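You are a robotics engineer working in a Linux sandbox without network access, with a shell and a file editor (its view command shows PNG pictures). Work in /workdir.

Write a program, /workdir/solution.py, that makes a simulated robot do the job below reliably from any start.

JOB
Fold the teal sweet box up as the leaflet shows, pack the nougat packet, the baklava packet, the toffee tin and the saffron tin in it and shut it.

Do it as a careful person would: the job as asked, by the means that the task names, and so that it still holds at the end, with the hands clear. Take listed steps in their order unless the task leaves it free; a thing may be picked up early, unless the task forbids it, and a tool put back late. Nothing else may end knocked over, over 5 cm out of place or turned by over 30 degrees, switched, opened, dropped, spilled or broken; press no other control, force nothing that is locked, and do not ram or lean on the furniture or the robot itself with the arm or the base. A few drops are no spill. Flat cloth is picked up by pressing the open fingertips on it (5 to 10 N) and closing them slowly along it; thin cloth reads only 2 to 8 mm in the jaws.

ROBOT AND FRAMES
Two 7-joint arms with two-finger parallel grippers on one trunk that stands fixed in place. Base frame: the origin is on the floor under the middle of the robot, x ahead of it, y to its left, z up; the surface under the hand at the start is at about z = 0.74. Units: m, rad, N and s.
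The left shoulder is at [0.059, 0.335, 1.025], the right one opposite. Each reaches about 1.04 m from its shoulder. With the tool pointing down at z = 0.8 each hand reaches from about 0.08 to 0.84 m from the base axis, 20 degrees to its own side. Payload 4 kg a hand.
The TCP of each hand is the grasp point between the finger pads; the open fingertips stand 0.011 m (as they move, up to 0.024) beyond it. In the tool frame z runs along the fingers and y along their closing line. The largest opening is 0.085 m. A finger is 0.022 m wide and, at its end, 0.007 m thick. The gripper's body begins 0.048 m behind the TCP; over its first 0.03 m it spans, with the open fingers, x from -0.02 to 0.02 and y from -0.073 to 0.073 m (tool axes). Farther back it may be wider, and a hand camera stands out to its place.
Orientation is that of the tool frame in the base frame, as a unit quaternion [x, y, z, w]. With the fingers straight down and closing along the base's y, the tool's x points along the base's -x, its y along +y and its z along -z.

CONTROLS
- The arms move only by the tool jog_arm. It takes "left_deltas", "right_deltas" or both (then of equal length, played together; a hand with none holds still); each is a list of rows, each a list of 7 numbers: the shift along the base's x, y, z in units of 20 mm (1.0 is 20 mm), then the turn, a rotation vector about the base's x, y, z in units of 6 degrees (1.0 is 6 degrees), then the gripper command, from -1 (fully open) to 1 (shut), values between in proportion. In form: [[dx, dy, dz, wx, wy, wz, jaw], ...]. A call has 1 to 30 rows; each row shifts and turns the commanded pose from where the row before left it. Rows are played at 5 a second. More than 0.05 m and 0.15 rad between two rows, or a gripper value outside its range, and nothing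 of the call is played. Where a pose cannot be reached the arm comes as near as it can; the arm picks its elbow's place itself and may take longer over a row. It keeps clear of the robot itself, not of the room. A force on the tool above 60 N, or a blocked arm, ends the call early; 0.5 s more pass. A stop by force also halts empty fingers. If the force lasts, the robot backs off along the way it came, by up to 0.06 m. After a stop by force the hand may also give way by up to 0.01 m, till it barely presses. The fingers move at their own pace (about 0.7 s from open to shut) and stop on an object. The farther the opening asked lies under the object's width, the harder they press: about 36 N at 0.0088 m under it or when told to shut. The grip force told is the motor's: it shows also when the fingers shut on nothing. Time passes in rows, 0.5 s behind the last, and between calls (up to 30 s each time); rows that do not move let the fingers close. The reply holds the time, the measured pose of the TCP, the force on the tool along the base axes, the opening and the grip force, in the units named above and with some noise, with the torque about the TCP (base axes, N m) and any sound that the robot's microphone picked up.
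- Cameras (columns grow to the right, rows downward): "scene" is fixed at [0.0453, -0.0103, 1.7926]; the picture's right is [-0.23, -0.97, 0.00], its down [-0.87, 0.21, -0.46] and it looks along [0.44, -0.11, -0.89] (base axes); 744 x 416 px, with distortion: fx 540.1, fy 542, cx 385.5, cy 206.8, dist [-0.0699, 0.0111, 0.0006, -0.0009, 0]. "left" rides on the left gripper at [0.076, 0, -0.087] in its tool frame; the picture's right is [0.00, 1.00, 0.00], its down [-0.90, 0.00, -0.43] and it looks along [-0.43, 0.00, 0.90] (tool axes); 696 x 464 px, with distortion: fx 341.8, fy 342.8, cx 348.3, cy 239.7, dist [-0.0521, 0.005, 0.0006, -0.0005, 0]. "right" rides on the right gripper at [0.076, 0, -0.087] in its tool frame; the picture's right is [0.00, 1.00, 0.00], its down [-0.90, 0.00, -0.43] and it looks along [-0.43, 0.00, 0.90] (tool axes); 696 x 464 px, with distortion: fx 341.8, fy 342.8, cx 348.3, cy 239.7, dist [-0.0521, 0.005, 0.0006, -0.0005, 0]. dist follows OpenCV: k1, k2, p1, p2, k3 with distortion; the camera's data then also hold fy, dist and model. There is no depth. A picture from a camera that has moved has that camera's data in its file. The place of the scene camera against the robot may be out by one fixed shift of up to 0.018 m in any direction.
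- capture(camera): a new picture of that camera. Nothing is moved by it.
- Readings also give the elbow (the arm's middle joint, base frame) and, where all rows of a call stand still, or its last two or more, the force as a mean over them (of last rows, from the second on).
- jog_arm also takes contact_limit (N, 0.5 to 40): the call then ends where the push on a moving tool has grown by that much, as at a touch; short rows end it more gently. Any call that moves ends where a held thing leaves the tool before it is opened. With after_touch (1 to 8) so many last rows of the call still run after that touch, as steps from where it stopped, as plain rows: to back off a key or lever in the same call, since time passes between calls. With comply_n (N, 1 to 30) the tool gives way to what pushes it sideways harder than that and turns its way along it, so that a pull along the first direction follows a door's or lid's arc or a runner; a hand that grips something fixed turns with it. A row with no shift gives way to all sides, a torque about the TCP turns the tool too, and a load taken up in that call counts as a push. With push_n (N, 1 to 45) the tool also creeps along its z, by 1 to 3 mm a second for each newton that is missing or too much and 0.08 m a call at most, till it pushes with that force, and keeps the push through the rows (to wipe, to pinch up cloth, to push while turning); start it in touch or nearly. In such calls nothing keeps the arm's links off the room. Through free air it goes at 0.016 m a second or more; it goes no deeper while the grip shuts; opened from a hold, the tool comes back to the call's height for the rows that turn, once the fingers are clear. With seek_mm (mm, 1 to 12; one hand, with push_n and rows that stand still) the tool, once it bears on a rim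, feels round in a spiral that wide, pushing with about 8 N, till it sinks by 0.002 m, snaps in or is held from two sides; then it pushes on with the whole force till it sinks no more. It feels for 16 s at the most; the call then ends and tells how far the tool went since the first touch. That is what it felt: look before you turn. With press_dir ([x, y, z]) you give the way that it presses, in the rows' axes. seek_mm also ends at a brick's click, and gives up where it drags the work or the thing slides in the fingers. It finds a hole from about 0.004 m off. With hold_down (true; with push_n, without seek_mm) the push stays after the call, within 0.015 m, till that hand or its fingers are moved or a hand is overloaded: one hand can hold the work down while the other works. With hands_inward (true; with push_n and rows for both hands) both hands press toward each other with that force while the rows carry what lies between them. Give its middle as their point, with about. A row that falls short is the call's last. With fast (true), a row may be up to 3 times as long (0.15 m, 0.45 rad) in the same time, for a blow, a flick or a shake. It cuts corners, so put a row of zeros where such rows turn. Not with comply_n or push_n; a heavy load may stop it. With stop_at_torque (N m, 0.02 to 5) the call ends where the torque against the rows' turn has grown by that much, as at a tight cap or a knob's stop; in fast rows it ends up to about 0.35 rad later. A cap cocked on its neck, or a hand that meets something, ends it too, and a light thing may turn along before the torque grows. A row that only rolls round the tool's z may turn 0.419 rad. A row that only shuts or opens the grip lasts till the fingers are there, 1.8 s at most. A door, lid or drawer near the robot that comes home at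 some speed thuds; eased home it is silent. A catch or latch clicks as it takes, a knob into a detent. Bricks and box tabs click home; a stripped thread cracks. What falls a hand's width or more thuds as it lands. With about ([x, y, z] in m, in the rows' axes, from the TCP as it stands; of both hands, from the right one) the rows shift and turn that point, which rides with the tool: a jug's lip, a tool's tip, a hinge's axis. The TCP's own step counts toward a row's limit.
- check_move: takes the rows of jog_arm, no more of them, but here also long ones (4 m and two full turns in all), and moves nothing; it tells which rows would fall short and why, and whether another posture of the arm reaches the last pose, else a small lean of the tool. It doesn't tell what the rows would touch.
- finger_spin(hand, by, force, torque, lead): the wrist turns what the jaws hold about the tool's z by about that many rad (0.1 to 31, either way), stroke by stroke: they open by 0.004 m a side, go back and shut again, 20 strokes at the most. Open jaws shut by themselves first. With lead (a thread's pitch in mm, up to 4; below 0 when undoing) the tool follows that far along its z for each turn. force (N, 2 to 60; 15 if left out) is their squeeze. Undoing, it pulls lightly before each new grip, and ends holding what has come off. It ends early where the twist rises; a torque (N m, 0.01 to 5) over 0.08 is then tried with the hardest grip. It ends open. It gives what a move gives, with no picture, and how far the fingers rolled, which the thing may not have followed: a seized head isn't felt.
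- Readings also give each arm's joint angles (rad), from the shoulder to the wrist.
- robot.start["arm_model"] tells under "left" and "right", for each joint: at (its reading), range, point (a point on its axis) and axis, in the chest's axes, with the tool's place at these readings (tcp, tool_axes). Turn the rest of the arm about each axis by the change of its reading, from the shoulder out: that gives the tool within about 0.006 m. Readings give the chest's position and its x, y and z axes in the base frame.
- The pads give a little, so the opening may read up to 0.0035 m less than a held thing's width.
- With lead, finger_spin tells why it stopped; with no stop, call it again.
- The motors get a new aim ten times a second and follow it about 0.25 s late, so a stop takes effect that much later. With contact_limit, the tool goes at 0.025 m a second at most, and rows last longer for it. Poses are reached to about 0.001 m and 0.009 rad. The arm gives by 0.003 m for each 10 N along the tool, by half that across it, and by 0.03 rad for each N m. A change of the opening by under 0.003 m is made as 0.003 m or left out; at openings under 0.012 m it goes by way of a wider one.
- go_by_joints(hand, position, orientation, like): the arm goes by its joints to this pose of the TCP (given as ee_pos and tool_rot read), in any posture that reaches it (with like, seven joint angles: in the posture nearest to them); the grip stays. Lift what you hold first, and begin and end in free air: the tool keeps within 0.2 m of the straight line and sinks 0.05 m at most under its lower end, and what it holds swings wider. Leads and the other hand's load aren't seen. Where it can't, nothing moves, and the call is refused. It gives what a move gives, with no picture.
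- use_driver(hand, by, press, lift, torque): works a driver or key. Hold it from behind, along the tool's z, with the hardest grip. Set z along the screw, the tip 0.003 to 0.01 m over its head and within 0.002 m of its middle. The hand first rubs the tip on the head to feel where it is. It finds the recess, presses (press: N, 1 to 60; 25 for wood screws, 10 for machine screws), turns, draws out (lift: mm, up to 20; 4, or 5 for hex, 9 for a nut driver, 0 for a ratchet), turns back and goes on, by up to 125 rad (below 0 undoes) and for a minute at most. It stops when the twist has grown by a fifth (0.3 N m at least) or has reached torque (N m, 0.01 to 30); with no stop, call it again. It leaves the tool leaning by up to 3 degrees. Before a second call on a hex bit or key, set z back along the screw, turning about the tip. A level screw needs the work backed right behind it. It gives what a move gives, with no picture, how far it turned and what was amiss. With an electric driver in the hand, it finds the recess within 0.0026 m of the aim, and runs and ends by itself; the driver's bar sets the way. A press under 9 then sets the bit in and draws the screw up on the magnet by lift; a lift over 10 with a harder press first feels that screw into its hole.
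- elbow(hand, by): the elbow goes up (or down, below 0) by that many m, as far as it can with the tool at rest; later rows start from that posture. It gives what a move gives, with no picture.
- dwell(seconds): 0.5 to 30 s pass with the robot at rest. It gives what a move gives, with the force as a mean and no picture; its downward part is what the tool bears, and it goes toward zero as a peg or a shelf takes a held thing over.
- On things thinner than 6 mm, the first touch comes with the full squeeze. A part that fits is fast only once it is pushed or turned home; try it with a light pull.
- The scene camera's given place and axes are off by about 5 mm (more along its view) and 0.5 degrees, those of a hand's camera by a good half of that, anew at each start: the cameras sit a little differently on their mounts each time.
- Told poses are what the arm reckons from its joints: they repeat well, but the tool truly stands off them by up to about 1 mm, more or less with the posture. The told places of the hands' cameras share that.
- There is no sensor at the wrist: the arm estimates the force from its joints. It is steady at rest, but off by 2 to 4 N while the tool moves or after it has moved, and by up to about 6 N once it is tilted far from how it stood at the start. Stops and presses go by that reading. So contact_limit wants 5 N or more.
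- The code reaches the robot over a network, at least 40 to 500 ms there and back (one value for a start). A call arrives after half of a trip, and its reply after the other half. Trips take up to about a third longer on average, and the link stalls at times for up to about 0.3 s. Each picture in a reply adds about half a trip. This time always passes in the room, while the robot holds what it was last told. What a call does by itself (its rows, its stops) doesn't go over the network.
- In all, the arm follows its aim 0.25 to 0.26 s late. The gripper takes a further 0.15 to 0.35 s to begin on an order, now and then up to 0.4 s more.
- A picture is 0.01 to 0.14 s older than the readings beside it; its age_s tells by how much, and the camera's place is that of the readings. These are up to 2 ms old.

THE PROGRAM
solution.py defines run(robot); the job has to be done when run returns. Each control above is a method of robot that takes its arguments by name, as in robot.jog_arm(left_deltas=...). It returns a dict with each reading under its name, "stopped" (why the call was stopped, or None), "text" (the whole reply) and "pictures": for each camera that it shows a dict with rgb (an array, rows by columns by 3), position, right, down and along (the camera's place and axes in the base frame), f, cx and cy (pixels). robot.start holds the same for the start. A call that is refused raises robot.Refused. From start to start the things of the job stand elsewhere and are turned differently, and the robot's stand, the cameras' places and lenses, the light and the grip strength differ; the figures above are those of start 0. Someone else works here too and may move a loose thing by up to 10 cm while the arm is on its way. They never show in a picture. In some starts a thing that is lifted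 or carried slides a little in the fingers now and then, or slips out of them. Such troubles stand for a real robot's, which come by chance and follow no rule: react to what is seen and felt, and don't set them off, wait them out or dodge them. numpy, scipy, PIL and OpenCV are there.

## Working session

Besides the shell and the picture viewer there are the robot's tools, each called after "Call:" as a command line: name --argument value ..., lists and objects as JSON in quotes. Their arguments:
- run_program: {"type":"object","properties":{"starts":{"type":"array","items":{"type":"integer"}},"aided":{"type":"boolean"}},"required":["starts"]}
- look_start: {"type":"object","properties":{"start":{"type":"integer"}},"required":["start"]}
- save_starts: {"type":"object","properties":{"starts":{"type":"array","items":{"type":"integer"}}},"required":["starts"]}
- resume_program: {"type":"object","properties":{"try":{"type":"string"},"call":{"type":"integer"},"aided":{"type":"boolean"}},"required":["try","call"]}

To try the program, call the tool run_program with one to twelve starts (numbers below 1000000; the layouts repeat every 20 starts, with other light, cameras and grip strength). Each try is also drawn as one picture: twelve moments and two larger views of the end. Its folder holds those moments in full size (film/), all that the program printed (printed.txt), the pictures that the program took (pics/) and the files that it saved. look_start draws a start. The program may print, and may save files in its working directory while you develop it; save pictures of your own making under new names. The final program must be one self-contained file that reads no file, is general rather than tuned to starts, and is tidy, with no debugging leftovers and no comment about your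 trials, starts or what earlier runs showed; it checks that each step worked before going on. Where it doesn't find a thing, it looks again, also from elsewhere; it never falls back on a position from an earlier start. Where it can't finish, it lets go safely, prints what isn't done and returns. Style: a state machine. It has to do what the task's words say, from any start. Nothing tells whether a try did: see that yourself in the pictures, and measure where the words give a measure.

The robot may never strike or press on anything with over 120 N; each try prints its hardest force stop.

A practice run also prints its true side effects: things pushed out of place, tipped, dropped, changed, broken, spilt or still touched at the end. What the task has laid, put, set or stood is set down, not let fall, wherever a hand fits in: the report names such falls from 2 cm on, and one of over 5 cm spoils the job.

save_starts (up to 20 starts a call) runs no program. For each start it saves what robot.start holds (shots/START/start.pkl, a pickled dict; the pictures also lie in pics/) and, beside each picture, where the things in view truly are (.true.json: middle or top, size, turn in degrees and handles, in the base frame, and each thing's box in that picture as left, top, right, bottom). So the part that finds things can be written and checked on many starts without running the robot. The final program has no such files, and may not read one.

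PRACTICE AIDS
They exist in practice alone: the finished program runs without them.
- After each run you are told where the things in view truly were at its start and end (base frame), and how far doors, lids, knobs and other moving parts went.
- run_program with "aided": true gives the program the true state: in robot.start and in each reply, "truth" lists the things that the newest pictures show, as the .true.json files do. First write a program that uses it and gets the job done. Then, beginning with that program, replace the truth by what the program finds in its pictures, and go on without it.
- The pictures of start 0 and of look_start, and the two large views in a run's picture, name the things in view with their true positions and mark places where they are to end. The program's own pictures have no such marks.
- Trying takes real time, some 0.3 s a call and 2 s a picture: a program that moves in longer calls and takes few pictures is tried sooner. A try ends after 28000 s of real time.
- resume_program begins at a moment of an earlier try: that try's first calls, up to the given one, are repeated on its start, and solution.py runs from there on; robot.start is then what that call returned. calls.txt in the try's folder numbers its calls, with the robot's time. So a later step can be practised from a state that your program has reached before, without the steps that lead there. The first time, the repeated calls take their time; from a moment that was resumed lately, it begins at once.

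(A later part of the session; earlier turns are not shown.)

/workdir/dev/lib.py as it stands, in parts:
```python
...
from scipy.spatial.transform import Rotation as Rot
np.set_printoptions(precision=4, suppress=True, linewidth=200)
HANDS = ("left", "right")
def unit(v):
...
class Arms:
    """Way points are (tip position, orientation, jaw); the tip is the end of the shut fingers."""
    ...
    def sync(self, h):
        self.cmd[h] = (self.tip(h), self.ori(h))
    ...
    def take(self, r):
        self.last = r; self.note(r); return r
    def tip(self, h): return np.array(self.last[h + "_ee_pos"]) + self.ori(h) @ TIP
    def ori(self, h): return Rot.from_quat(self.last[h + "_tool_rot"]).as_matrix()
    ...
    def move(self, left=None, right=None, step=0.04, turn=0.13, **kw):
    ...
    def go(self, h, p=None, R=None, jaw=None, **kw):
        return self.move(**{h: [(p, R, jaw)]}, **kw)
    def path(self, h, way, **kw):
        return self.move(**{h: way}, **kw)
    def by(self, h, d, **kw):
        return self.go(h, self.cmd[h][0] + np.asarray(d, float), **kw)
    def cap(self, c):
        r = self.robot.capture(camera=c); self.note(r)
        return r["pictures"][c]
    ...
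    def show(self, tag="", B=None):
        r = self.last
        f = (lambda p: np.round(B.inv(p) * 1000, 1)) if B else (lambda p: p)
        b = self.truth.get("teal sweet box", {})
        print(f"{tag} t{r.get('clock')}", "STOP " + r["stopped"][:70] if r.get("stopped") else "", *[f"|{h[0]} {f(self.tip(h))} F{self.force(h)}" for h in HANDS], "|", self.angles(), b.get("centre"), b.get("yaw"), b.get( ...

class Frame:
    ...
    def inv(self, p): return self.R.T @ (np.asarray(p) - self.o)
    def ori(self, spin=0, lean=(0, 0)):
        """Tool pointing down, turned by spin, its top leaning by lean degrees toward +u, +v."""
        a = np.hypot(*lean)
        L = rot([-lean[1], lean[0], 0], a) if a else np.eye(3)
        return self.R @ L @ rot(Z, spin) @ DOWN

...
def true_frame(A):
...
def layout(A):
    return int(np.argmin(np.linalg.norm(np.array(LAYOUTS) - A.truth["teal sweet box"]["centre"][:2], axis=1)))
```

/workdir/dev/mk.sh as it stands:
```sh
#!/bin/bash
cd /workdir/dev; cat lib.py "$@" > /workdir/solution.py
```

Call:
run_program --starts '[0,2,15]' --aided true

```text
start 0: the program ran to its end; ended at 22 s after 19 calls; force stops 0; side effects: sweet box is still touched; picture: runs/003_start0/film.png
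truly, at the start (base frame, m): teal sweet box middle [0.493, -0.027, 0.745], turned 178.0 degrees; nougat packet middle [0.588, 0.276, 0.754], turned -2.0 degrees; teal sweet box inside top [0.493, -0.029, 0.747], turned 178.0 degrees; baklava packet middle [0.361, -0.489, 0.753], turned -121.0 degrees; toffee tin middle [0.412, 0.365, 0.749], turned 15.0 degrees; saffron tin middle [0.612, -0.437, 0.753], turned -107.0 degrees; teal sweet box inner wall middle [0.498, 0.143, 0.745], turned to 0.0 degrees (shut 90.0, open 0.0); teal sweet box wall top middle [0.497, 0.116, 0.745], turned to -0.0 degrees (shut 90.0, open 0.0); teal sweet box front wall middle [0.496, 0.089, 0.745], turned to -0.0 degrees (shut 90.0, open 0.0); teal sweet box left front ear middle [0.617, 0.086, 0.745], turned to -0.0 degrees (shut 90.0, open 0.0); teal sweet box right front ear middle [0.376, 0.094, 0.745], turned to -0.0 degrees (shut 90.0, open 0.0); teal sweet box lid middle [0.486, -0.253, 0.745], turned to 0.0 degrees (shut 90.0, open 0.0); teal sweet box back wall middle [0.489, -0.143, 0.745], turned to -0.0 degrees (shut 90.0, open 0.0); teal sweet box left lid wing middle [0.596, -0.26, 0.745], turned to 0.0 degrees (shut 90.0, open 0.0); teal sweet box right lid wing middle [0.375, -0.253, 0.745], turned to 0.0 degrees (shut 90.0, open 0.0); teal sweet box lid flap middle [0.482, -0.359, 0.745], turned to 0.0 degrees (shut 90.0, open 0.0)
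truly, at the end (base frame, m): teal sweet box middle [0.493, -0.027, 0.745], turned 178.0 degrees; nougat packet middle [0.588, 0.276, 0.754], turned -2.0 degrees; teal sweet box inside top [0.493, -0.029, 0.747], turned 178.0 degrees; toffee tin middle [0.412, 0.365, 0.749], turned 15.0 degrees; teal sweet box right side middle [0.372, -0.023, 0.745], turned to -0.0 degrees (shut 90.0, open 0.0); teal sweet box left side middle [0.613, -0.031, 0.745], turned to 0.0 degrees (shut 90.0, open 0.0); grey work mat middle [0.491, -0.087, 0.742], turned -92.0 degrees; teal sweet box left front ear middle [0.617, 0.086, 0.746], turned to 0.0 degrees (shut 90.0, open 0.0); teal sweet box front wall middle [0.496, 0.089, 0.745], turned to 0.0 degrees (shut 90.0, open 0.0); teal sweet box right back ear middle [0.369, -0.139, 0.745], turned to 0.0 degrees (shut 90.0, open 0.0); teal sweet box right front ear middle [0.376, 0.094, 0.745], turned to -0.0 degrees (shut 90.0, open 0.0); teal sweet box wall top middle [0.497, 0.116, 0.745], turned to -0.0 degrees (shut 90.0, open 0.0); teal sweet box left back ear middle [0.61, -0.146, 0.746], turned to 0.0 degrees (shut 90.0, open 0.0); teal sweet box back wall middle [0.489, -0.143, 0.745], turned to 0.0 degrees (shut 90.0, open 0.0); teal sweet box inner wall middle [0.498, 0.143, 0.746], turned to -0.0 degrees (shut 90.0, open 0.0); teal sweet box right lid wing middle [0.375, -0.253, 0.745], turned to -0.0 degrees (shut 90.0, open 0.0)
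truly, parts that move: teal sweet box inner wall turns from 90 (shut) to 0 (open) degrees: 0 at the start, 0 to 0 on the way, -0 at the end; teal sweet box wall top turns from 90 (shut) to 0 (open) degrees: -0 at the start, -0 to -0 on the way, -0 at the end; teal sweet box front wall turns from 90 (shut) to 0 (open) degrees: -0 at the start, -0 to -0 on the way, 0 at the end; teal sweet box left front ear turns from 90 (shut) to 0 (open) degrees: -0 at the start, -0 to -0 on the way, 0 at the end; teal sweet box right front ear turns from 90 (shut) to 0 (open) degrees: -0 at the start, -0 to -0 on the way, -0 at the end; teal sweet box lid turns from 90 (shut) to 0 (open) degrees: 0 at the start, 0 to 0 on the way, 0 at the end; teal sweet box back wall turns from 90 (shut) to 0 (open) degrees: -0 at the start, -0 to -0 on the way, 0 at the end; teal sweet box left lid wing turns from 90 (shut) to 0 (open) degrees: 0 at the start, 0 to 0 on the way, 0 at the end
0 [ 0.4927 -0.027   0.744 ] -1.8017707893933839 16
above t5.6  |l [60.2  9.6 15.1] F[ 1.3 -0.8  0.5] |r [-165.2   -0.1   12.4] F[ 0.6  1.5 -2.4] |  [0.493, -0.027, 0.745] 178.0 0
ltouch t7.8 STOP stopped in row 8 (left hand): the force on the tool changed by as much |l [60.3  9.6  6. ] F[ 1.4 -1.2  2.3] |r [-165.4   -0.5   12.3] F[ 0.1  0.5 -1.5] |  [0.493, -0.027, 0.745] 178.0 0
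lpress t8.6  |l [60.3  9.6  5.2] F[-1.5  1.3 10.8] |r [-165.5   -0.4   12.4] F[-0.2  0.8 -1.7] |  [0.493, -0.027, 0.745] 178.0 0
rtouch t10.9 STOP stopped in row 8 (right hand): the force on the tool changed by as muc |l [60.3  9.6  5.9] F[ 1.2 -0.8  3.7] |r [-165.2   -0.6    0. ] F[-0.3  0.5 -0.8] |  [0.493, -0.027, 0.745] 178.0 0
near t11.8  |l [60.3  9.6  5.9] F[ 1.3 -1.   3.7] |r [-159.4    0.5    0.1] F[-3.3 -0.1 -0.7] |  [0.493, -0.027, 0.745] 178.0 0
edge t13.0  |l [60.3  9.6  5.9] F[ 1.3 -1.   3.8] |r [-154.5    0.2    0.3] F[-2.3  0.4 -2.4] |  [0.493, -0.027, 0.745] 178.0 0
arc6 t14.4  |l [60.3  9.6  5.9] F[ 1.4 -1.   3.8] |r [-154.2   -0.     5.1] F[-0.6 -0.8 -4. ] |  [0.493, -0.027, 0.745] 178.0 0
arc15 t15.7  |l [60.3  9.6  5.9] F[ 1.3 -1.   3.8] |r [-153.1    0.4   12. ] F[-0.3 -0.9 -3.3] |  [0.493, -0.027, 0.745] 178.0 0
  cap t15.7  |l [60.3  9.6  5.9] F[ 1.3 -1.   3.8] |r [-153.1    0.4   12. ] F[-0.3 -0.9 -3.3] |  [0.493, -0.027, 0.745] 178.0 0
arc30 t17.1  |l [60.3  9.6  5.9] F[ 1.3 -0.9  4. ] |r [-148.    -0.    23.7] F[-0.4 -1.4 -2.8] |  [0.493, -0.027, 0.745] 178.0 0
arc45 t18.3  |l [60.3  9.6  5.9] F[ 1.3 -1.   3.8] |r [-140.4    0.7   33.3] F[-0.5 -0.3 -2.7] |  [0.493, -0.027, 0.745] 178.0 0
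  cap t18.3  |l [60.3  9.6  5.9] F[ 1.3 -1.   3.8] |r [-140.4    0.7   33.3] F[-0.5 -0.3 -2.7] |  [0.493, -0.027, 0.745] 178.0 0
arc60 t19.8  |l [60.3  9.6  5.9] F[ 1.4 -1.   3.9] |r [-131.2    0.3   41.2] F[-0.4  0.2 -2.1] |  [0.493, -0.027, 0.745] 178.0 0
released t20.6  |l [60.3  9.6  5.8] F[ 1.6 -0.8  3.6] |r [-170.9    0.4   40.4] F[ 0.   1.  -2.3] |  [0.493, -0.027, 0.745] 178.0 0

start 2: the program ran to its end; ended at 26 s after 19 calls; force stops 0; side effects: sweet box is still touched; picture: runs/003_start2/film.png
truly, at the start (base frame, m): teal sweet box middle [0.506, 0.046, 0.745], turned -179.0 degrees; nougat packet middle [0.618, 0.392, 0.752], turned 2.0 degrees; teal sweet box inside top [0.506, 0.045, 0.747], turned -179.0 degrees; baklava packet middle [0.38, -0.351, 0.754], turned 83.0 degrees; toffee tin middle [0.375, 0.328, 0.753], turned -130.0 degrees; saffron tin middle [0.642, -0.374, 0.753], turned 72.0 degrees; teal sweet box wall top middle [0.503, 0.19, 0.745], turned to -0.0 degrees (shut 90.0, open 0.0); teal sweet box inner wall middle [0.503, 0.217, 0.745], turned to 0.0 degrees (shut 90.0, open 0.0); teal sweet box front wall middle [0.504, 0.162, 0.745], turned to -0.0 degrees (shut 90.0, open 0.0); teal sweet box lid middle [0.511, -0.18, 0.745], turned to 0.0 degrees (shut 90.0, open 0.0); teal sweet box left front ear middle [0.624, 0.166, 0.745], turned to -0.0 degrees (shut 90.0, open 0.0); teal sweet box right front ear middle [0.383, 0.161, 0.745], turned to -0.0 degrees (shut 90.0, open 0.0); teal sweet box lid flap middle [0.513, -0.286, 0.745], turned to 0.0 degrees (shut 90.0, open 0.0); teal sweet box right lid wing middle [0.4, -0.185, 0.745], turned to 0.0 degrees (shut 90.0, open 0.0); teal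 sweet box left lid wing middle [0.621, -0.181, 0.745], turned to 0.0 degrees (shut 90.0, open 0.0); teal sweet box back wall middle [0.508, -0.069, 0.745], turned to -0.0 degrees (shut 90.0, open 0.0)
truly, at the end (base frame, m): teal sweet box middle [0.52, 0.047, 0.745], turned -179.0 degrees; nougat packet middle [0.618, 0.392, 0.752], turned 2.0 degrees; teal sweet box inside top [0.52, 0.046, 0.747], turned -179.0 degrees; baklava packet middle [0.38, -0.351, 0.754], turned 83.0 degrees; toffee tin middle [0.375, 0.328, 0.753], turned -130.0 degrees; teal sweet box right side middle [0.399, 0.044, 0.746], turned to 0.0 degrees (shut 90.0, open 0.0); teal sweet box left side middle [0.641, 0.05, 0.746], turned to 0.7 degrees (shut 90.0, open 0.0); grey work mat middle [0.507, -0.013, 0.742], turned -89.0 degrees; teal sweet box front wall middle [0.517, 0.163, 0.746], turned to 0.1 degrees (shut 90.0, open 0.0); teal sweet box left front ear middle [0.638, 0.168, 0.746], turned to 0.0 degrees (shut 90.0, open 0.0); teal sweet box right back ear middle [0.402, -0.071, 0.746], turned to 0.0 degrees (shut 90.0, open 0.0); teal sweet box wall top middle [0.516, 0.19, 0.746], turned to -0.0 degrees (shut 90.0, open 0.0); teal sweet box right front ear middle [0.397, 0.162, 0.746], turned to -0.0 degrees (shut 90.0, open 0.0); teal sweet box back wall middle [0.523, -0.068, 0.746], turned to 0.1 degrees (shut 90.0, open 0.0); teal sweet box left back ear middle [0.643, -0.065, 0.746], turned to 0.0 degrees (shut 90.0, open 0.0); teal sweet box inner wall middle [0.516, 0.217, 0.746], turned to -0.0 degrees (shut 90.0, open 0.0)
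truly, parts that move: teal sweet box wall top turns from 90 (shut) to 0 (open) degrees: -0 at the start, -0 to -0 on the way, -0 at the end; teal sweet box inner wall turns from 90 (shut) to 0 (open) degrees: 0 at the start, 0 to 0 on the way, -0 at the end; teal sweet box front wall turns from 90 (shut) to 0 (open) degrees: -0 at the start, -0 to 0.3 on the way, 0.1 at the end; teal sweet box lid turns from 90 (shut) to 0 (open) degrees: 0 at the start, 0 to 0 on the way, 0 at the end; teal sweet box left front ear turns from 90 (shut) to 0 (open) degrees: -0 at the start, -0 to -0 on the way, 0 at the end; teal sweet box right front ear turns from 90 (shut) to 0 (open) degrees: -0 at the start, -0 to -0 on the way, -0 at the end; teal sweet box lid flap turns from 90 (shut) to 0 (open) degrees: 0 at the start, 0 to 0 on the way, 0 at the end; teal sweet box right lid wing turns from 90 (shut) to 0 (open) degrees: 0 at the start, 0 to 0 on the way, 0 at the end
2 [0.5061 0.0464 0.744 ] 1.152268350512315 16
above t5.6  |l [60.4  9.1 14.6] F[-0.6  0.3 -0.6] |r [-164.7    0.6   11.4] F[-1.   0.1 -1.5] |  [0.506, 0.046, 0.745] -179.0 0
ltouch t8.1 STOP stopped in row 8 (left hand): the force on the tool changed by as much |l [60.  10.   5.9] F[0.9 0.  1.2] |r [-164.3    0.2   11.8] F[-1.2  0.1 -1.4] |  [0.506, 0.046, 0.745] -179.0 0
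lpress t9.1  |l [60.1 10.   4.6] F[-2.7  1.5 10.8] |r [-164.4    0.2   11.9] F[-1.2  0.1 -1.5] |  [0.506, 0.046, 0.745] -179.0 0
rtouch t11.6 STOP stopped in row 9 (right hand): the force on the tool changed by as muc |l [60.1  9.6  5.6] F[0.3 0.4 1.8] |r [-164.8    0.6   -0.5] F[ 0.1 -1.4  0.4] |  [0.506, 0.046, 0.745] -179.0 0
near t12.7  |l [60.1  9.6  5.6] F[0.  0.3 1.9] |r [-159.    -0.4   -0.5] F[-1.1 -0.9 -0.6] |  [0.506, 0.046, 0.745] -179.0 0
edge t14.4  |l [60.9  9.9  5.5] F[1.8 0.2 1.9] |r [-153.9    0.1   -0.2] F[-3.8 -0.4 -1.7] |  [0.507, 0.046, 0.745] -179.0 0
arc6 t16.2  |l [60.8  9.9  5.7] F[2.4 0.1 2.7] |r [-153.4   -0.3    4.1] F[-3.7  0.2 -2.3] | rs=1 ls=1 [0.507, 0.046, 0.747] -179.0 1
arc15 t17.6  |l [61.  10.1  6.3] F[2.5 0.2 3.4] |r [-153.    -0.6   10.3] F[-4.3 -1.2 -3.9] | rs=2 ls=2 [0.508, 0.046, 0.749] -179.0 2
  cap t17.6  |l [61.  10.1  6.3] F[2.5 0.2 3.4] |r [-153.    -0.6   10.3] F[-4.3 -1.2 -3.9] | bw=1 rs=2 ls=2 [0.508, 0.046, 0.749] -179.0 2
arc30 t19.5  |l [62.4 10.   7.1] F[ 3.4 -0.1  4.6] |r [-150.8   -0.9   21.1] F[-6.5 -0.5 -3.8] | bw=1 rs=3 ls=4 [0.509, 0.046, 0.753] -179.0 4
arc45 t20.9  |l [63.6 10.2  8.2] F[4.3 0.2 5.1] |r [-144.5   -1.    29.6] F[-9.4 -1.1 -2.1] | bw=2 rs=5 ls=6 [0.515, 0.047, 0.756] -179.0 6
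  cap t20.9  |l [63.6 10.2  8.2] F[4.3 0.2 5.1] |r [-144.5   -1.    29.6] F[-9.4 -1.1 -2.1] | bw=2 rs=5 ls=6 [0.515, 0.047, 0.756] -179.0 6
arc60 t22.7  |l [64.7 10.4  9.6] F[5.4 0.1 7.3] |r [-137.1   -0.7   36.8] F[-12.4  -3.3  -3.7] | bw=2 rs=9 ls=7 [0.521, 0.047, 0.757] -179.0 7
released t23.8  |l [60.4 10.7  5.3] F[0.9 1.2 2.9] |r [-169.4   -0.7   38.7] F[-0.5 -2.  -0.3] | ls=1 [0.52, 0.047, 0.745] -179.0 0

start 15: the program ran to its end; ended at 29 s after 19 calls; force stops 0; side effects: sweet box is still touched; picture: runs/003_start15/film.png
truly, at the start (base frame, m): teal sweet box middle [0.534, 0.099, 0.745], turned 179.0 degrees; nougat packet middle [0.413, 0.364, 0.754], turned 73.0 degrees; teal sweet box inside top [0.534, 0.097, 0.747], turned 179.0 degrees; baklava packet middle [0.492, -0.365, 0.753], turned -175.0 degrees; toffee tin middle [0.563, 0.536, 0.749], turned -66.0 degrees; saffron tin middle [0.659, -0.321, 0.753], turned 0.0 degrees; teal sweet box lid middle [0.532, -0.127, 0.745], turned to 0.0 degrees (shut 90.0, open 0.0); teal sweet box lid flap middle [0.531, -0.233, 0.745], turned to 0.0 degrees (shut 90.0, open 0.0); teal sweet box right lid wing middle [0.421, -0.129, 0.745], turned to 0.0 degrees (shut 90.0, open 0.0); teal sweet box left lid wing middle [0.643, -0.132, 0.745], turned to 0.0 degrees (shut 90.0, open 0.0); teal sweet box back wall middle [0.533, -0.017, 0.745], turned to -0.0 degrees (shut 90.0, open 0.0); teal sweet box right front ear middle [0.415, 0.218, 0.745], turned to -0.0 degrees (shut 90.0, open 0.0); teal sweet box inner wall middle [0.536, 0.269, 0.745], turned to 0.0 degrees (shut 90.0, open 0.0); teal sweet box right back ear middle [0.413, -0.015, 0.745], turned to 0.0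 degrees (shut 90.0, open 0.0); teal sweet box wall top middle [0.536, 0.242, 0.745], turned to -0.0 degrees (shut 90.0, open 0.0); teal sweet box left back ear middle [0.654, -0.017, 0.745], turned to 0.0 degrees (shut 90.0, open 0.0)
truly, at the end (base frame, m): teal sweet box middle [0.534, 0.099, 0.745], turned 179.0 degrees; nougat packet middle [0.413, 0.364, 0.754], turned 73.0 degrees; teal sweet box inside top [0.534, 0.097, 0.747], turned 179.0 degrees; baklava packet middle [0.492, -0.365, 0.753], turned -175.0 degrees; toffee tin middle [0.563, 0.536, 0.749], turned -66.0 degrees; saffron tin middle [0.659, -0.321, 0.753], turned 0.0 degrees; teal sweet box right side middle [0.414, 0.1, 0.745], turned to -0.0 degrees (shut 90.0, open 0.0); teal sweet box left side middle [0.655, 0.098, 0.745], turned to 0.0 degrees (shut 90.0, open 0.0); grey work mat middle [0.534, 0.039, 0.742], turned -91.0 degrees; teal sweet box left front ear middle [0.656, 0.215, 0.746], turned to 0.0 degrees (shut 90.0, open 0.0); teal sweet box front wall middle [0.535, 0.215, 0.745], turned to 0.0 degrees (shut 90.0, open 0.0); teal sweet box right back ear middle [0.413, -0.015, 0.745], turned to 0.0 degrees (shut 90.0, open 0.0); teal sweet box right front ear middle [0.415, 0.218, 0.745], turned to -0.0 degrees (shut 90.0, open 0.0); teal sweet box wall top middle [0.536, 0.242, 0.745], turned to -0.0 degrees (shut 90.0, open 0.0); teal sweet box left back ear middle [0.654, -0.017, 0.746], turned to 0.0 degrees (shut 90.0, open 0.0); teal sweet box back wall middle [0.533, -0.017, 0.745], turned to 0.0 degrees (shut 90.0, open 0.0)
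truly, parts that move: teal sweet box lid turns from 90 (shut) to 0 (open) degrees: 0 at the start, 0 to 0 on the way, 0 at the end; teal sweet box lid flap turns from 90 (shut) to 0 (open) degrees: 0 at the start, 0 to 0 on the way, 0 at the end; teal sweet box right lid wing turns from 90 (shut) to 0 (open) degrees: 0 at the start, 0 to 0 on the way, 0 at the end; teal sweet box left lid wing turns from 90 (shut) to 0 (open) degrees: 0 at the start, 0 to 0 on the way, 0 at the end; teal sweet box back wall turns from 90 (shut) to 0 (open) degrees: -0 at the start, -0 to -0 on the way, 0 at the end; teal sweet box right front ear turns from 90 (shut) to 0 (open) degrees: -0 at the start, -0 to -0 on the way, -0 at the end; teal sweet box inner wall turns from 90 (shut) to 0 (open) degrees: 0 at the start, 0 to 0 on the way, -0 at the end; teal sweet box right back ear turns from 90 (shut) to 0 (open) degrees: 0 at the start, 0 to 0 on the way, 0 at the end
15 [0.5343 0.0992 0.744 ] -0.5743597930405054 17
above t6.7  |l [59.3  9.3 15.1] F[-0.6  1.2 -0.7] |r [-165.6    0.3   11.1] F[0.8 0.3 0.1] |  [0.534, 0.099, 0.745] 179.0 0
ltouch t9.3 STOP stopped in row 8 (left hand): the force on the tool changed by as much |l [59.9  9.2  5.2] F[-0.2  0.9  2.6] |r [-165.6    0.6   11.6] F[ 0.7 -0.1  0. ] |  [0.534, 0.099, 0.745] 179.0 0
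lpress t10.5  |l [59.8  9.5  4.3] F[-2.5  2.4  9.6] |r [-165.5    0.5   11.6] F[ 0.5  0.  -0.1] |  [0.534, 0.099, 0.745] 179.0 0
rtouch t13.3 STOP stopped in row 9 (right hand): the force on the tool changed by as muc |l [60.1  9.5  5.2] F[0.4 1.4 3. ] |r [-165.5    0.7   -0.8] F[ 0.9  0.5 -1. ] |  [0.534, 0.099, 0.745] 179.0 0
near t14.4  |l [60.1  9.5  5.2] F[0.5 1.2 3.1] |r [-155.7   -0.3   -0.9] F[ 0.3  0.5 -0.7] |  [0.534, 0.099, 0.745] 179.0 0
edge t16.0  |l [60.1  9.5  5.2] F[0.6 1.1 3. ] |r [-150.5   -0.6   -0.6] F[-0.2  0.8 -0.6] |  [0.534, 0.099, 0.745] 179.0 0
arc6 t18.2  |l [60.1  9.5  5.1] F[0.7 1.1 3. ] |r [-150.4   -0.4    4.3] F[ 0.2 -0.4 -0.9] |  [0.534, 0.099, 0.745] 179.0 0
arc15 t19.9  |l [60.1  9.6  5.1] F[0.6 1.  3.1] |r [-149.4   -0.2   11.9] F[ 0.6  0.  -1.1] |  [0.534, 0.099, 0.745] 179.0 0
  cap t19.9  |l [60.1  9.6  5.1] F[0.6 1.  3.1] |r [-149.4   -0.2   11.9] F[ 0.6  0.  -1.1] |  [0.534, 0.099, 0.745] 179.0 0
arc30 t22.1  |l [60.1  9.6  5.1] F[0.7 1.1 3.1] |r [-144.4    0.1   22.6] F[ 0.7  0.4 -1.4] |  [0.534, 0.099, 0.745] 179.0 0
arc45 t23.6  |l [60.1  9.6  5.1] F[0.7 1.  3.1] |r [-136.9    0.5   33. ] F[ 0.4  1.1 -1.6] |  [0.534, 0.099, 0.745] 179.0 0
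  cap t23.6  |l [60.1  9.6  5.1] F[0.7 1.  3.1] |r [-136.9    0.5   33. ] F[ 0.4  1.1 -1.6] |  [0.534, 0.099, 0.745] 179.0 0
arc60 t25.8  |l [60.1  9.6  5.1] F[0.7 1.  3.1] |r [-127.4    0.1   40. ] F[0.6 0.9 0.5] |  [0.534, 0.099, 0.745] 179.0 0
released t26.9  |l [60.1  9.6  5.1] F[0.7 1.3 3. ] |r [-166.8   -0.1   39.7] F[ 2.3  0.8 -0.2] |  [0.534, 0.099, 0.745] 179.0 0
```

```bash
cd /workdir; for d in $(ls -d runs/* | tail -3); do echo $d; ls -l --time-style=full-iso $d | grep -E "solution|printed|film$" | cut -c35-; cat $d/printed.txt; done
```

```text
runs/003_start0
026-12-28 15:54:27.517839298 +0000 film
026-12-28 15:52:50.437835204 +0000 printed.txt
026-12-28 15:50:56.875016457 +0000 solution.py
0 [ 0.4927 -0.027   0.744 ] -1.8017707893933839 16
above t5.6  |l [60.2  9.6 15.1] F[ 1.3 -0.8  0.5] |r [-165.2   -0.1   12.4] F[ 0.6  1.5 -2.4] |  [0.493, -0.027, 0.745] 178.0 0
ltouch t7.8 STOP stopped in row 8 (left hand): the force on the tool changed by as much |l [60.3  9.6  6. ] F[ 1.4 -1.2  2.3] |r [-165.4   -0.5   12.3] F[ 0.1  0.5 -1.5] |  [0.493, -0.027, 0.745] 178.0 0
lpress t8.6  |l [60.3  9.6  5.2] F[-1.5  1.3 10.8] |r [-165.5   -0.4   12.4] F[-0.2  0.8 -1.7] |  [0.493, -0.027, 0.745] 178.0 0
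rtouch t10.9 STOP stopped in row 8 (right hand): the force on the tool changed by as muc |l [60.3  9.6  5.9] F[ 1.2 -0.8  3.7] |r [-165.2   -0.6    0. ] F[-0.3  0.5 -0.8] |  [0.493, -0.027, 0.745] 178.0 0
near t11.8  |l [60.3  9.6  5.9] F[ 1.3 -1.   3.7] |r [-159.4    0.5    0.1] F[-3.3 -0.1 -0.7] |  [0.493, -0.027, 0.745] 178.0 0
edge t13.0  |l [60.3  9.6  5.9] F[ 1.3 -1.   3.8] |r [-154.5    0.2    0.3] F[-2.3  0.4 -2.4] |  [0.493, -0.027, 0.745] 178.0 0
arc6 t14.4  |l [60.3  9.6  5.9] F[ 1.4 -1.   3.8] |r [-154.2   -0.     5.1] F[-0.6 -0.8 -4. ] |  [0.493, -0.027, 0.745] 178.0 0
arc15 t15.7  |l [60.3  9.6  5.9] F[ 1.3 -1.   3.8] |r [-153.1    0.4   12. ] F[-0.3 -0.9 -3.3] |  [0.493, -0.027, 0.745] 178.0 0
  cap t15.7  |l [60.3  9.6  5.9] F[ 1.3 -1.   3.8] |r [-153.1    0.4   12. ] F[-0.3 -0.9 -3.3] |  [0.493, -0.027, 0.745] 178.0 0
arc30 t17.1  |l [60.3  9.6  5.9] F[ 1.3 -0.9  4. ] |r [-148.    -0.    23.7] F[-0.4 -1.4 -2.8] |  [0.493, -0.027, 0.745] 178.0 0
arc45 t18.3  |l [60.3  9.6  5.9] F[ 1.3 -1.   3.8] |r [-140.4    0.7   33.3] F[-0.5 -0.3 -2.7] |  [0.493, -0.027, 0.745] 178.0 0
  cap t18.3  |l [60.3  9.6  5.9] F[ 1.3 -1.   3.8] |r [-140.4    0.7   33.3] F[-0.5 -0.3 -2.7] |  [0.493, -0.027, 0.745] 178.0 0
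arc60 t19.8  |l [60.3  9.6  5.9] F[ 1.4 -1.   3.9] |r [-131.2    0.3   41.2] F[-0.4  0.2 -2.1] |  [0.493, -0.027, 0.745] 178.0 0
released t20.6  |l [60.3  9.6  5.8] F[ 1.6 -0.8  3.6] |r [-170.9    0.4   40.4] F[ 0.   1.  -2.3] |  [0.493, -0.027, 0.745] 178.0 0
runs/003_start15
026-12-28 15:55:04.613840863 +0000 film
026-12-28 15:53:18.989836408 +0000 printed.txt
026-12-28 15:50:53.761343450 +0000 solution.py
15 [0.5343 0.0992 0.744 ] -0.5743597930405054 17
above t6.7  |l [59.3  9.3 15.1] F[-0.6  1.2 -0.7] |r [-165.6    0.3   11.1] F[0.8 0.3 0.1] |  [0.534, 0.099, 0.745] 179.0 0
ltouch t9.3 STOP stopped in row 8 (left hand): the force on the tool changed by as much |l [59.9  9.2  5.2] F[-0.2  0.9  2.6] |r [-165.6    0.6   11.6] F[ 0.7 -0.1  0. ] |  [0.534, 0.099, 0.745] 179.0 0
lpress t10.5  |l [59.8  9.5  4.3] F[-2.5  2.4  9.6] |r [-165.5    0.5   11.6] F[ 0.5  0.  -0.1] |  [0.534, 0.099, 0.745] 179.0 0
rtouch t13.3 STOP stopped in row 9 (right hand): the force on the tool changed by as muc |l [60.1  9.5  5.2] F[0.4 1.4 3. ] |r [-165.5    0.7   -0.8] F[ 0.9  0.5 -1. ] |  [0.534, 0.099, 0.745] 179.0 0
near t14.4  |l [60.1  9.5  5.2] F[0.5 1.2 3.1] |r [-155.7   -0.3   -0.9] F[ 0.3  0.5 -0.7] |  [0.534, 0.099, 0.745] 179.0 0
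edge t16.0  |l [60.1  9.5  5.2] F[0.6 1.1 3. ] |r [-150.5   -0.6   -0.6] F[-0.2  0.8 -0.6] |  [0.534, 0.099, 0.745] 179.0 0
arc6 t18.2  |l [60.1  9.5  5.1] F[0.7 1.1 3. ] |r [-150.4   -0.4    4.3] F[ 0.2 -0.4 -0.9] |  [0.534, 0.099, 0.745] 179.0 0
arc15 t19.9  |l [60.1  9.6  5.1] F[0.6 1.  3.1] |r [-149.4   -0.2   11.9] F[ 0.6  0.  -1.1] |  [0.534, 0.099, 0.745] 179.0 0
  cap t19.9  |l [60.1  9.6  5.1] F[0.6 1.  3.1] |r [-149.4   -0.2   11.9] F[ 0.6  0.  -1.1] |  [0.534, 0.099, 0.745] 179.0 0
arc30 t22.1  |l [60.1  9.6  5.1] F[0.7 1.1 3.1] |r [-144.4    0.1   22.6] F[ 0.7  0.4 -1.4] |  [0.534, 0.099, 0.745] 179.0 0
arc45 t23.6  |l [60.1  9.6  5.1] F[0.7 1.  3.1] |r [-136.9    0.5   33. ] F[ 0.4  1.1 -1.6] |  [0.534, 0.099, 0.745] 179.0 0
  cap t23.6  |l [60.1  9.6  5.1] F[0.7 1.  3.1] |r [-136.9    0.5   33. ] F[ 0.4  1.1 -1.6] |  [0.534, 0.099, 0.745] 179.0 0
arc60 t25.8  |l [60.1  9.6  5.1] F[0.7 1.  3.1] |r [-127.4    0.1   40. ] F[0.6 0.9 0.5] |  [0.534, 0.099, 0.745] 179.0 0
released t26.9  |l [60.1  9.6  5.1] F[0.7 1.3 3. ] |r [-166.8   -0.1   39.7] F[ 2.3  0.8 -0.2] |  [0.534, 0.099, 0.745] 179.0 0
runs/003_start2
026-12-28 15:55:07.749840995 +0000 film
026-12-28 15:53:30.641836899 +0000 printed.txt
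026-12-28 15:50:56.365114592 +0000 solution.py
2 [0.5061 0.0464 0.744 ] 1.152268350512315 16
above t5.6  |l [60.4  9.1 14.6] F[-0.6  0.3 -0.6] |r [-164.7    0.6   11.4] F[-1.   0.1 -1.5] |  [0.506, 0.046, 0.745] -179.0 0
ltouch t8.1 STOP stopped in row 8 (left hand): the force on the tool changed by as much |l [60.  10.   5.9] F[0.9 0.  1.2] |r [-164.3    0.2   11.8] F[-1.2  0.1 -1.4] |  [0.506, 0.046, 0.745] -179.0 0
lpress t9.1  |l [60.1 10.   4.6] F[-2.7  1.5 10.8] |r [-164.4    0.2   11.9] F[-1.2  0.1 -1.5] |  [0.506, 0.046, 0.745] -179.0 0
rtouch t11.6 STOP stopped in row 9 (right hand): the force on the tool changed by as muc |l [60.1  9.6  5.6] F[0.3 0.4 1.8] |r [-164.8    0.6   -0.5] F[ 0.1 -1.4  0.4] |  [0.506, 0.046, 0.745] -179.0 0
near t12.7  |l [60.1  9.6  5.6] F[0.  0.3 1.9] |r [-159.    -0.4   -0.5] F[-1.1 -0.9 -0.6] |  [0.506, 0.046, 0.745] -179.0 0
edge t14.4  |l [60.9  9.9  5.5] F[1.8 0.2 1.9] |r [-153.9    0.1   -0.2] F[-3.8 -0.4 -1.7] |  [0.507, 0.046, 0.745] -179.0 0
arc6 t16.2  |l [60.8  9.9  5.7] F[2.4 0.1 2.7] |r [-153.4   -0.3    4.1] F[-3.7  0.2 -2.3] | rs=1 ls=1 [0.507, 0.046, 0.747] -179.0 1
arc15 t17.6  |l [61.  10.1  6.3] F[2.5 0.2 3.4] |r [-153.    -0.6   10.3] F[-4.3 -1.2 -3.9] | rs=2 ls=2 [0.508, 0.046, 0.749] -179.0 2
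  cap t17.6  |l [61.  10.1  6.3] F[2.5 0.2 3.4] |r [-153.    -0.6   10.3] F[-4.3 -1.2 -3.9] | bw=1 rs=2 ls=2 [0.508, 0.046, 0.749] -179.0 2
arc30 t19.5  |l [62.4 10.   7.1] F[ 3.4 -0.1  4.6] |r [-150.8   -0.9   21.1] F[-6.5 -0.5 -3.8] | bw=1 rs=3 ls=4 [0.509, 0.046, 0.753] -179.0 4
arc45 t20.9  |l [63.6 10.2  8.2] F[4.3 0.2 5.1] |r [-144.5   -1.    29.6] F[-9.4 -1.1 -2.1] | bw=2 rs=5 ls=6 [0.515, 0.047, 0.756] -179.0 6
  cap t20.9  |l [63.6 10.2  8.2] F[4.3 0.2 5.1] |r [-144.5   -1.    29.6] F[-9.4 -1.1 -2.1] | bw=2 rs=5 ls=6 [0.515, 0.047, 0.756] -179.0 6
arc60 t22.7  |l [64.7 10.4  9.6] F[5.4 0.1 7.3] |r [-137.1   -0.7   36.8] F[-12.4  -3.3  -3.7] | bw=2 rs=9 ls=7 [0.521, 0.047, 0.757] -179.0 7
released t23.8  |l [60.4 10.7  5.3] F[0.9 1.2 2.9] |r [-169.4   -0.7   38.7] F[-0.5 -2.  -0.3] | ls=1 [0.52, 0.047, 0.745] -179.0 0
```

```bash
cd /workdir/dev; cat > vis.py <<'EOF'
import json, cv2, numpy as np
from lib import *
def load(path):
    c=json.load(open(path+'.json')); c['rgb']=cv2.imread(path+'.png')[...,::-1].copy()
    for k in ('position','right','down','along','dist'): c[k]=np.array(c[k],float)
    return c
def project(c,P):
    d=np.asarray(P,float)-c['position']
    z=d@c['along']; x=d@c['right']/z; y=d@c['down']/z
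    k1,k2,p1,p2,k3=c['dist']; r=x*x+y*y; g=1+r*(k1+r*(k2+r*k3))
    return np.stack([c['f']*(x*g+2*p1*x*y+p2*(r+2*x*x))+c['cx'], c['fy']*(y*g+p1*(r+2*y*y)+2*p2*x*y)+c['cy']],-1)
def rectify(c,B,u0,u1,v0,v1,s,w=3):
    u,v=np.meshgrid(np.arange(u1,u0,-1/s),np.arange(v1,v0,-1/s),indexing='ij')
    P=B.o+np.stack([u,v,np.full_like(u,w)],-1)@B.R.T/1000
    m=project(c,P).astype(np.float32)
    return cv2.remap(c['rgb'],m[...,0],m[...,1],cv2.INTER_CUBIC)
EOF
cat > t1.py <<'EOF'
from vis import *
B=Frame([0.4927,-0.027],-1.8)
out=[]
for n,(v0,v1) in (('016_right',(-160,210)),('011_right',(-370,0))):
    c=load('../runs/002_start0/pics/'+n)
    s=4.5;u0,u1=-160,0
    im=rectify(c,B,u0,u1,v0,v1,s)[...,::-1].copy()
    for v in range(v0,v1,10):
        x=int((v1-v)*s); cv2.line(im,(x,0),(x,im.shape[0]),(0,0,255) if v%50==0 else (120,120,200),1)
        if v%50==0: cv2.putText(im,str(v),(x+2,15),0,0.5,(0,0,0),1)
    for u in range(u0,u1,10):
        y=int((u1-u)*s); cv2.line(im,(0,y),(im.shape[1],y),(0,0,255) if u%50==0 else (120,120,200),1)
        if u%50==0: cv2.putText(im,str(u),(2,y-2),0,0.5,(0,0,0),1)
    out.append(im)
cv2.imwrite('../tmp/a.png',np.vstack(out))
EOF
python3 t1.py
```

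```text
(no output)
```

View /workdir/tmp/a.png

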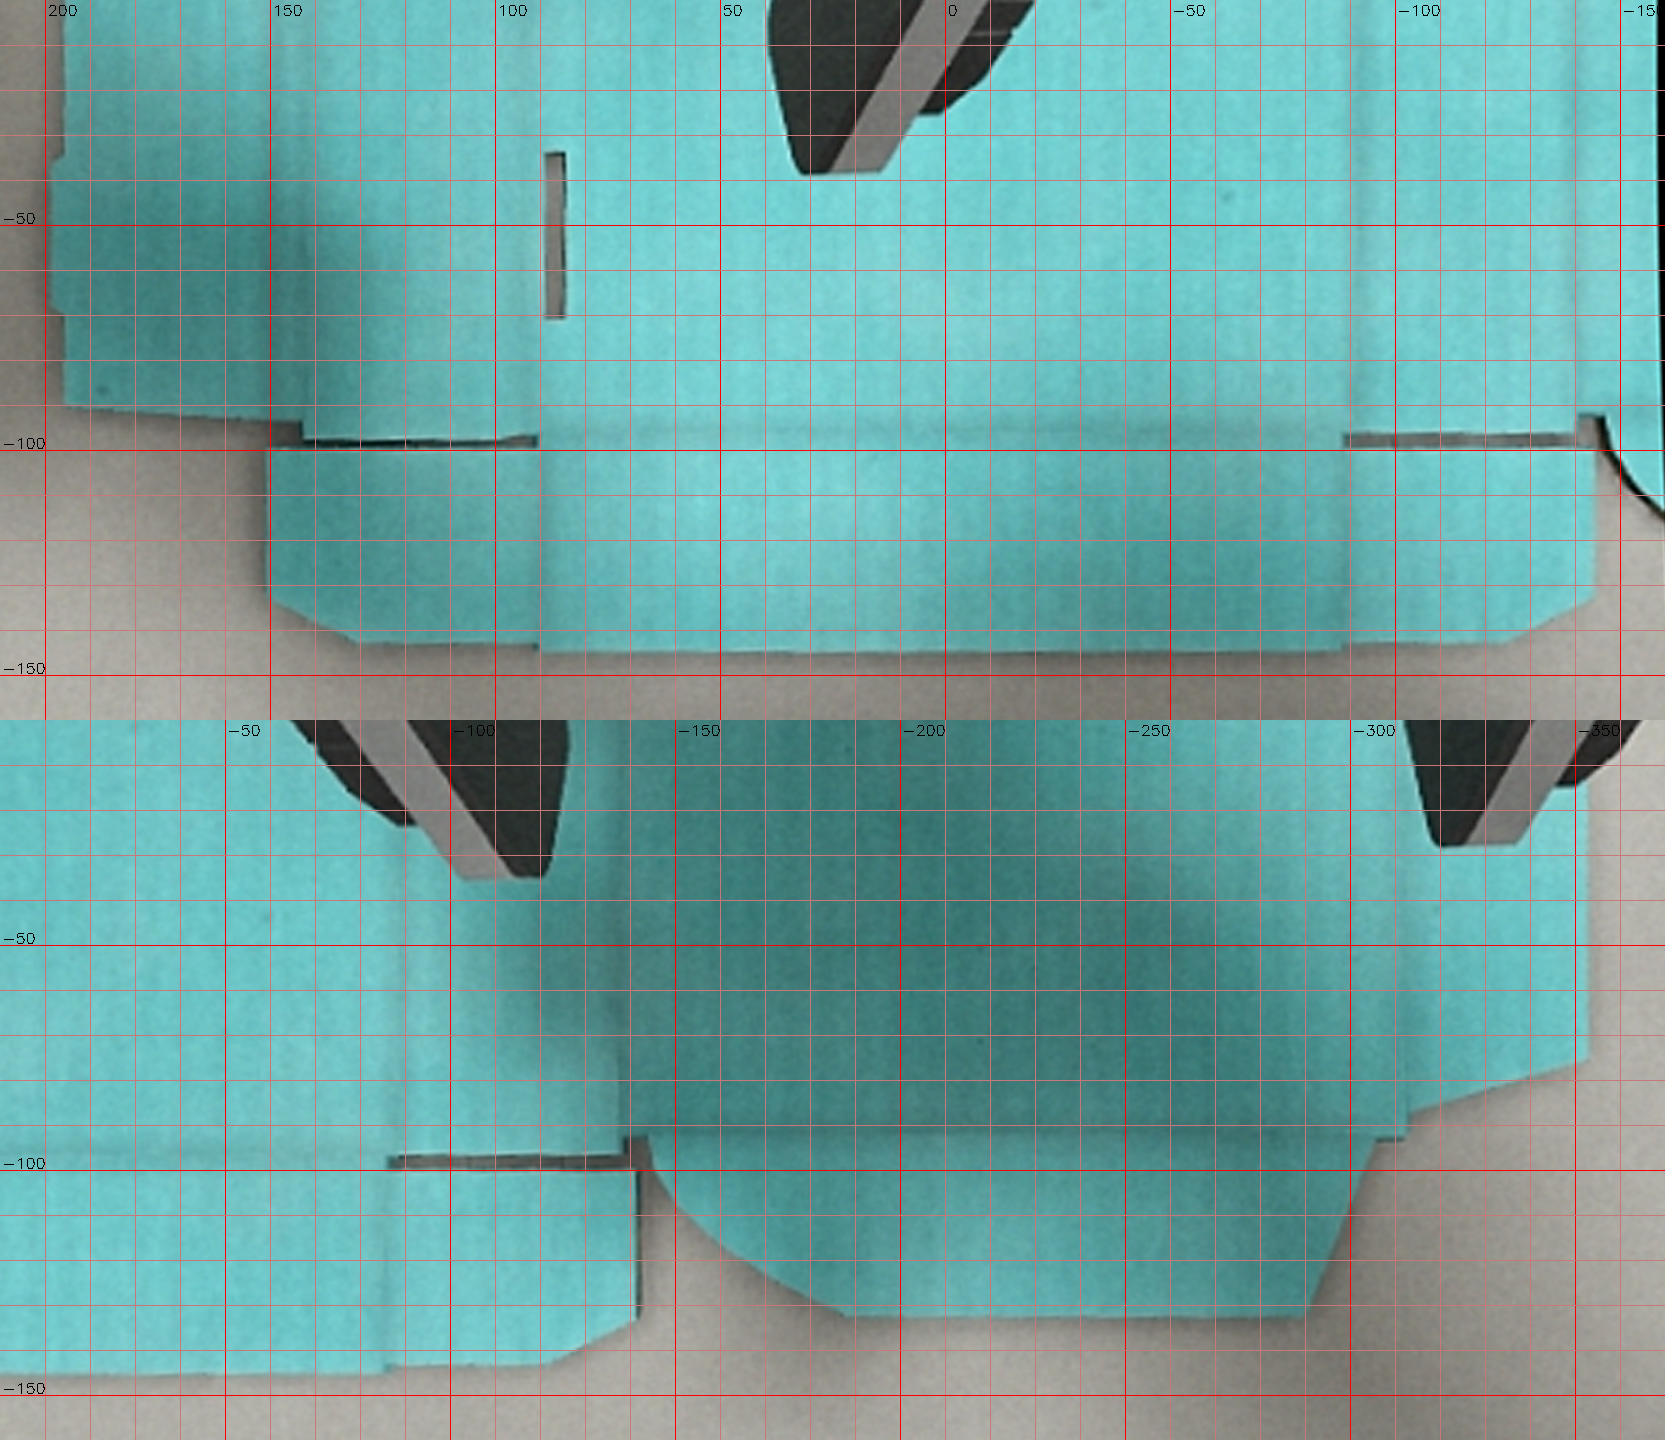

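```bash
cd /workdir/dev; python3 - <<'EOF'
s=open('lib.py').read()
s=s.replace("HANDS = (","_log = None\ndef print(*a):\n    global _log\n    if _log is None: _log = open('log.txt', 'w')\n    _log.write(' '.join(str(x) for x in a) + '\\n'); _log.flush()\nHANDS = (",1)
s=s.replace('''    def cap(self, c):''','''    def hold(self, h, n=20, rows=6):
        r = self.take(self.robot.jog_arm(**{h + "_deltas": [[0, 0, 0, 0, 0, 0, self.jaw[h]]] * rows}, push_n=n, press_dir=[0, 0, -1], hold_down=True))
        print("   HOLD", r["text"].split("chest axes")[-1].split("\\n", 1)[1:])
        self.sync(h)
    def cap(self, c):''')
s=s.replace('''r["stopped"][:70]''','''r["stopped"][8:80]''')
s=s.replace('''b.get("centre"), b.get("yaw"), b.get("tilt"))''','''f(b["centre"]) if b else "", b.get("yaw"), b.get("tilt"))''')
s=s.replace("np.set_printoptions(precision=4, suppress=True, linewidth=200)","np.set_printoptions(precision=4, suppress=True, linewidth=200, formatter={'float_kind': lambda x: f'{x:.4g}'})")
open('lib.py','w').write(s)
s=open('vis.py').read().replace("from lib import *","from lib import *\nfrom builtins import print")
open('vis.py','w').write(s)
EOF
cat > e3.py <<'EOF'

def run(robot):
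    A = Arms(robot)
    k = layout(A)
    pre, spin = {0: (5.0, 0), 2: (7, 0), 15: (5.0, 90), 17: (7, 90)}[k]
    A.move(left=[(A.tip("left") + [0, 0.1, 0], None, 1)], right=[(A.tip("right") + [0, -0.1, 0], None, 1)])
    A.cap("scene")
    B = true_frame(A); print(k, B.o, B.yaw, len(A.truth))
    half = 11 if spin == 0 else 7.5
    RL = B.ori(0, (10, 30)); RR = B.ori(spin)
    V = -25
    A.move(left=[(B(0, 30, 80), RL), (B(0, 30, 9), RL)], right=[(B(-165, -60, 200), RR), (B(-165, V, 8), RR)]); A.show("above", B)
    A.hold("left", 20); A.show("lpress", B)
    A.by("right", [0, 0, -0.02], step=0.002, contact_limit=6); A.show("rtouch", B)
    z0 = B.inv(A.tip("right"))[2] * 1000
    L, H = 48.0, 96.5
    def arc(a, r): return B(-H - r * np.cos(np.radians(a)) - half, V, z0 + 0.2 + r * np.sin(np.radians(a)))
    A.go("right", arc(0, L - pre), step=0.003); A.show("edge", B)
    for a0, a1 in ((0, 6), (6, 15), (15, 30), (30, 45), (45, 60)):
        A.path("right", [(arc(a, L - pre),) for a in np.linspace(a0, a1, 4)[1:]]); A.show(f"arc{a1}", B)
        if a1 in (30,): A.cap("left"); A.cap("scene")
    A.path("right", [(B(-175, V, 40),)]); A.show("released", B)
    h = 28
    A.path("right", [(B(-170, V, 3),)]); A.show("later", B)
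    if abs(A.truth["teal sweet box right side"]["now"]) < 10: return
    for tgt in (90, 110, 130, 145):
        x = -H + (h - 1.5) * np.tan(np.radians(tgt - 90)) - half - 1.5
        A.path("right", [(B(-150, V, 5),), (B(-130, V, 20),), (B(min(x, -110), V, h),), (B(x, V, h),)], step=0.015); A.show(f"push{tgt}", B)
        A.go("right", B(-160, V, h), step=0.02); A.show("  back", B)
        A.take(robot.dwell(seconds=2)); A.show("  later", B)
    A.take(robot.dwell(seconds=10)); A.show("  later", B)
EOF
./mk.sh e3.py
cat > logs.sh <<'EOF'
#!/bin/bash
cd /workdir; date; n=$(ls runs | sed 's/_.*//' | sort -n | tail -1); n=${1:-$n}
for d in runs/${n}_*; do echo "== $d"; cat $d/log.txt; done
EOF
chmod +x logs.sh
```

```text
(no output)
```

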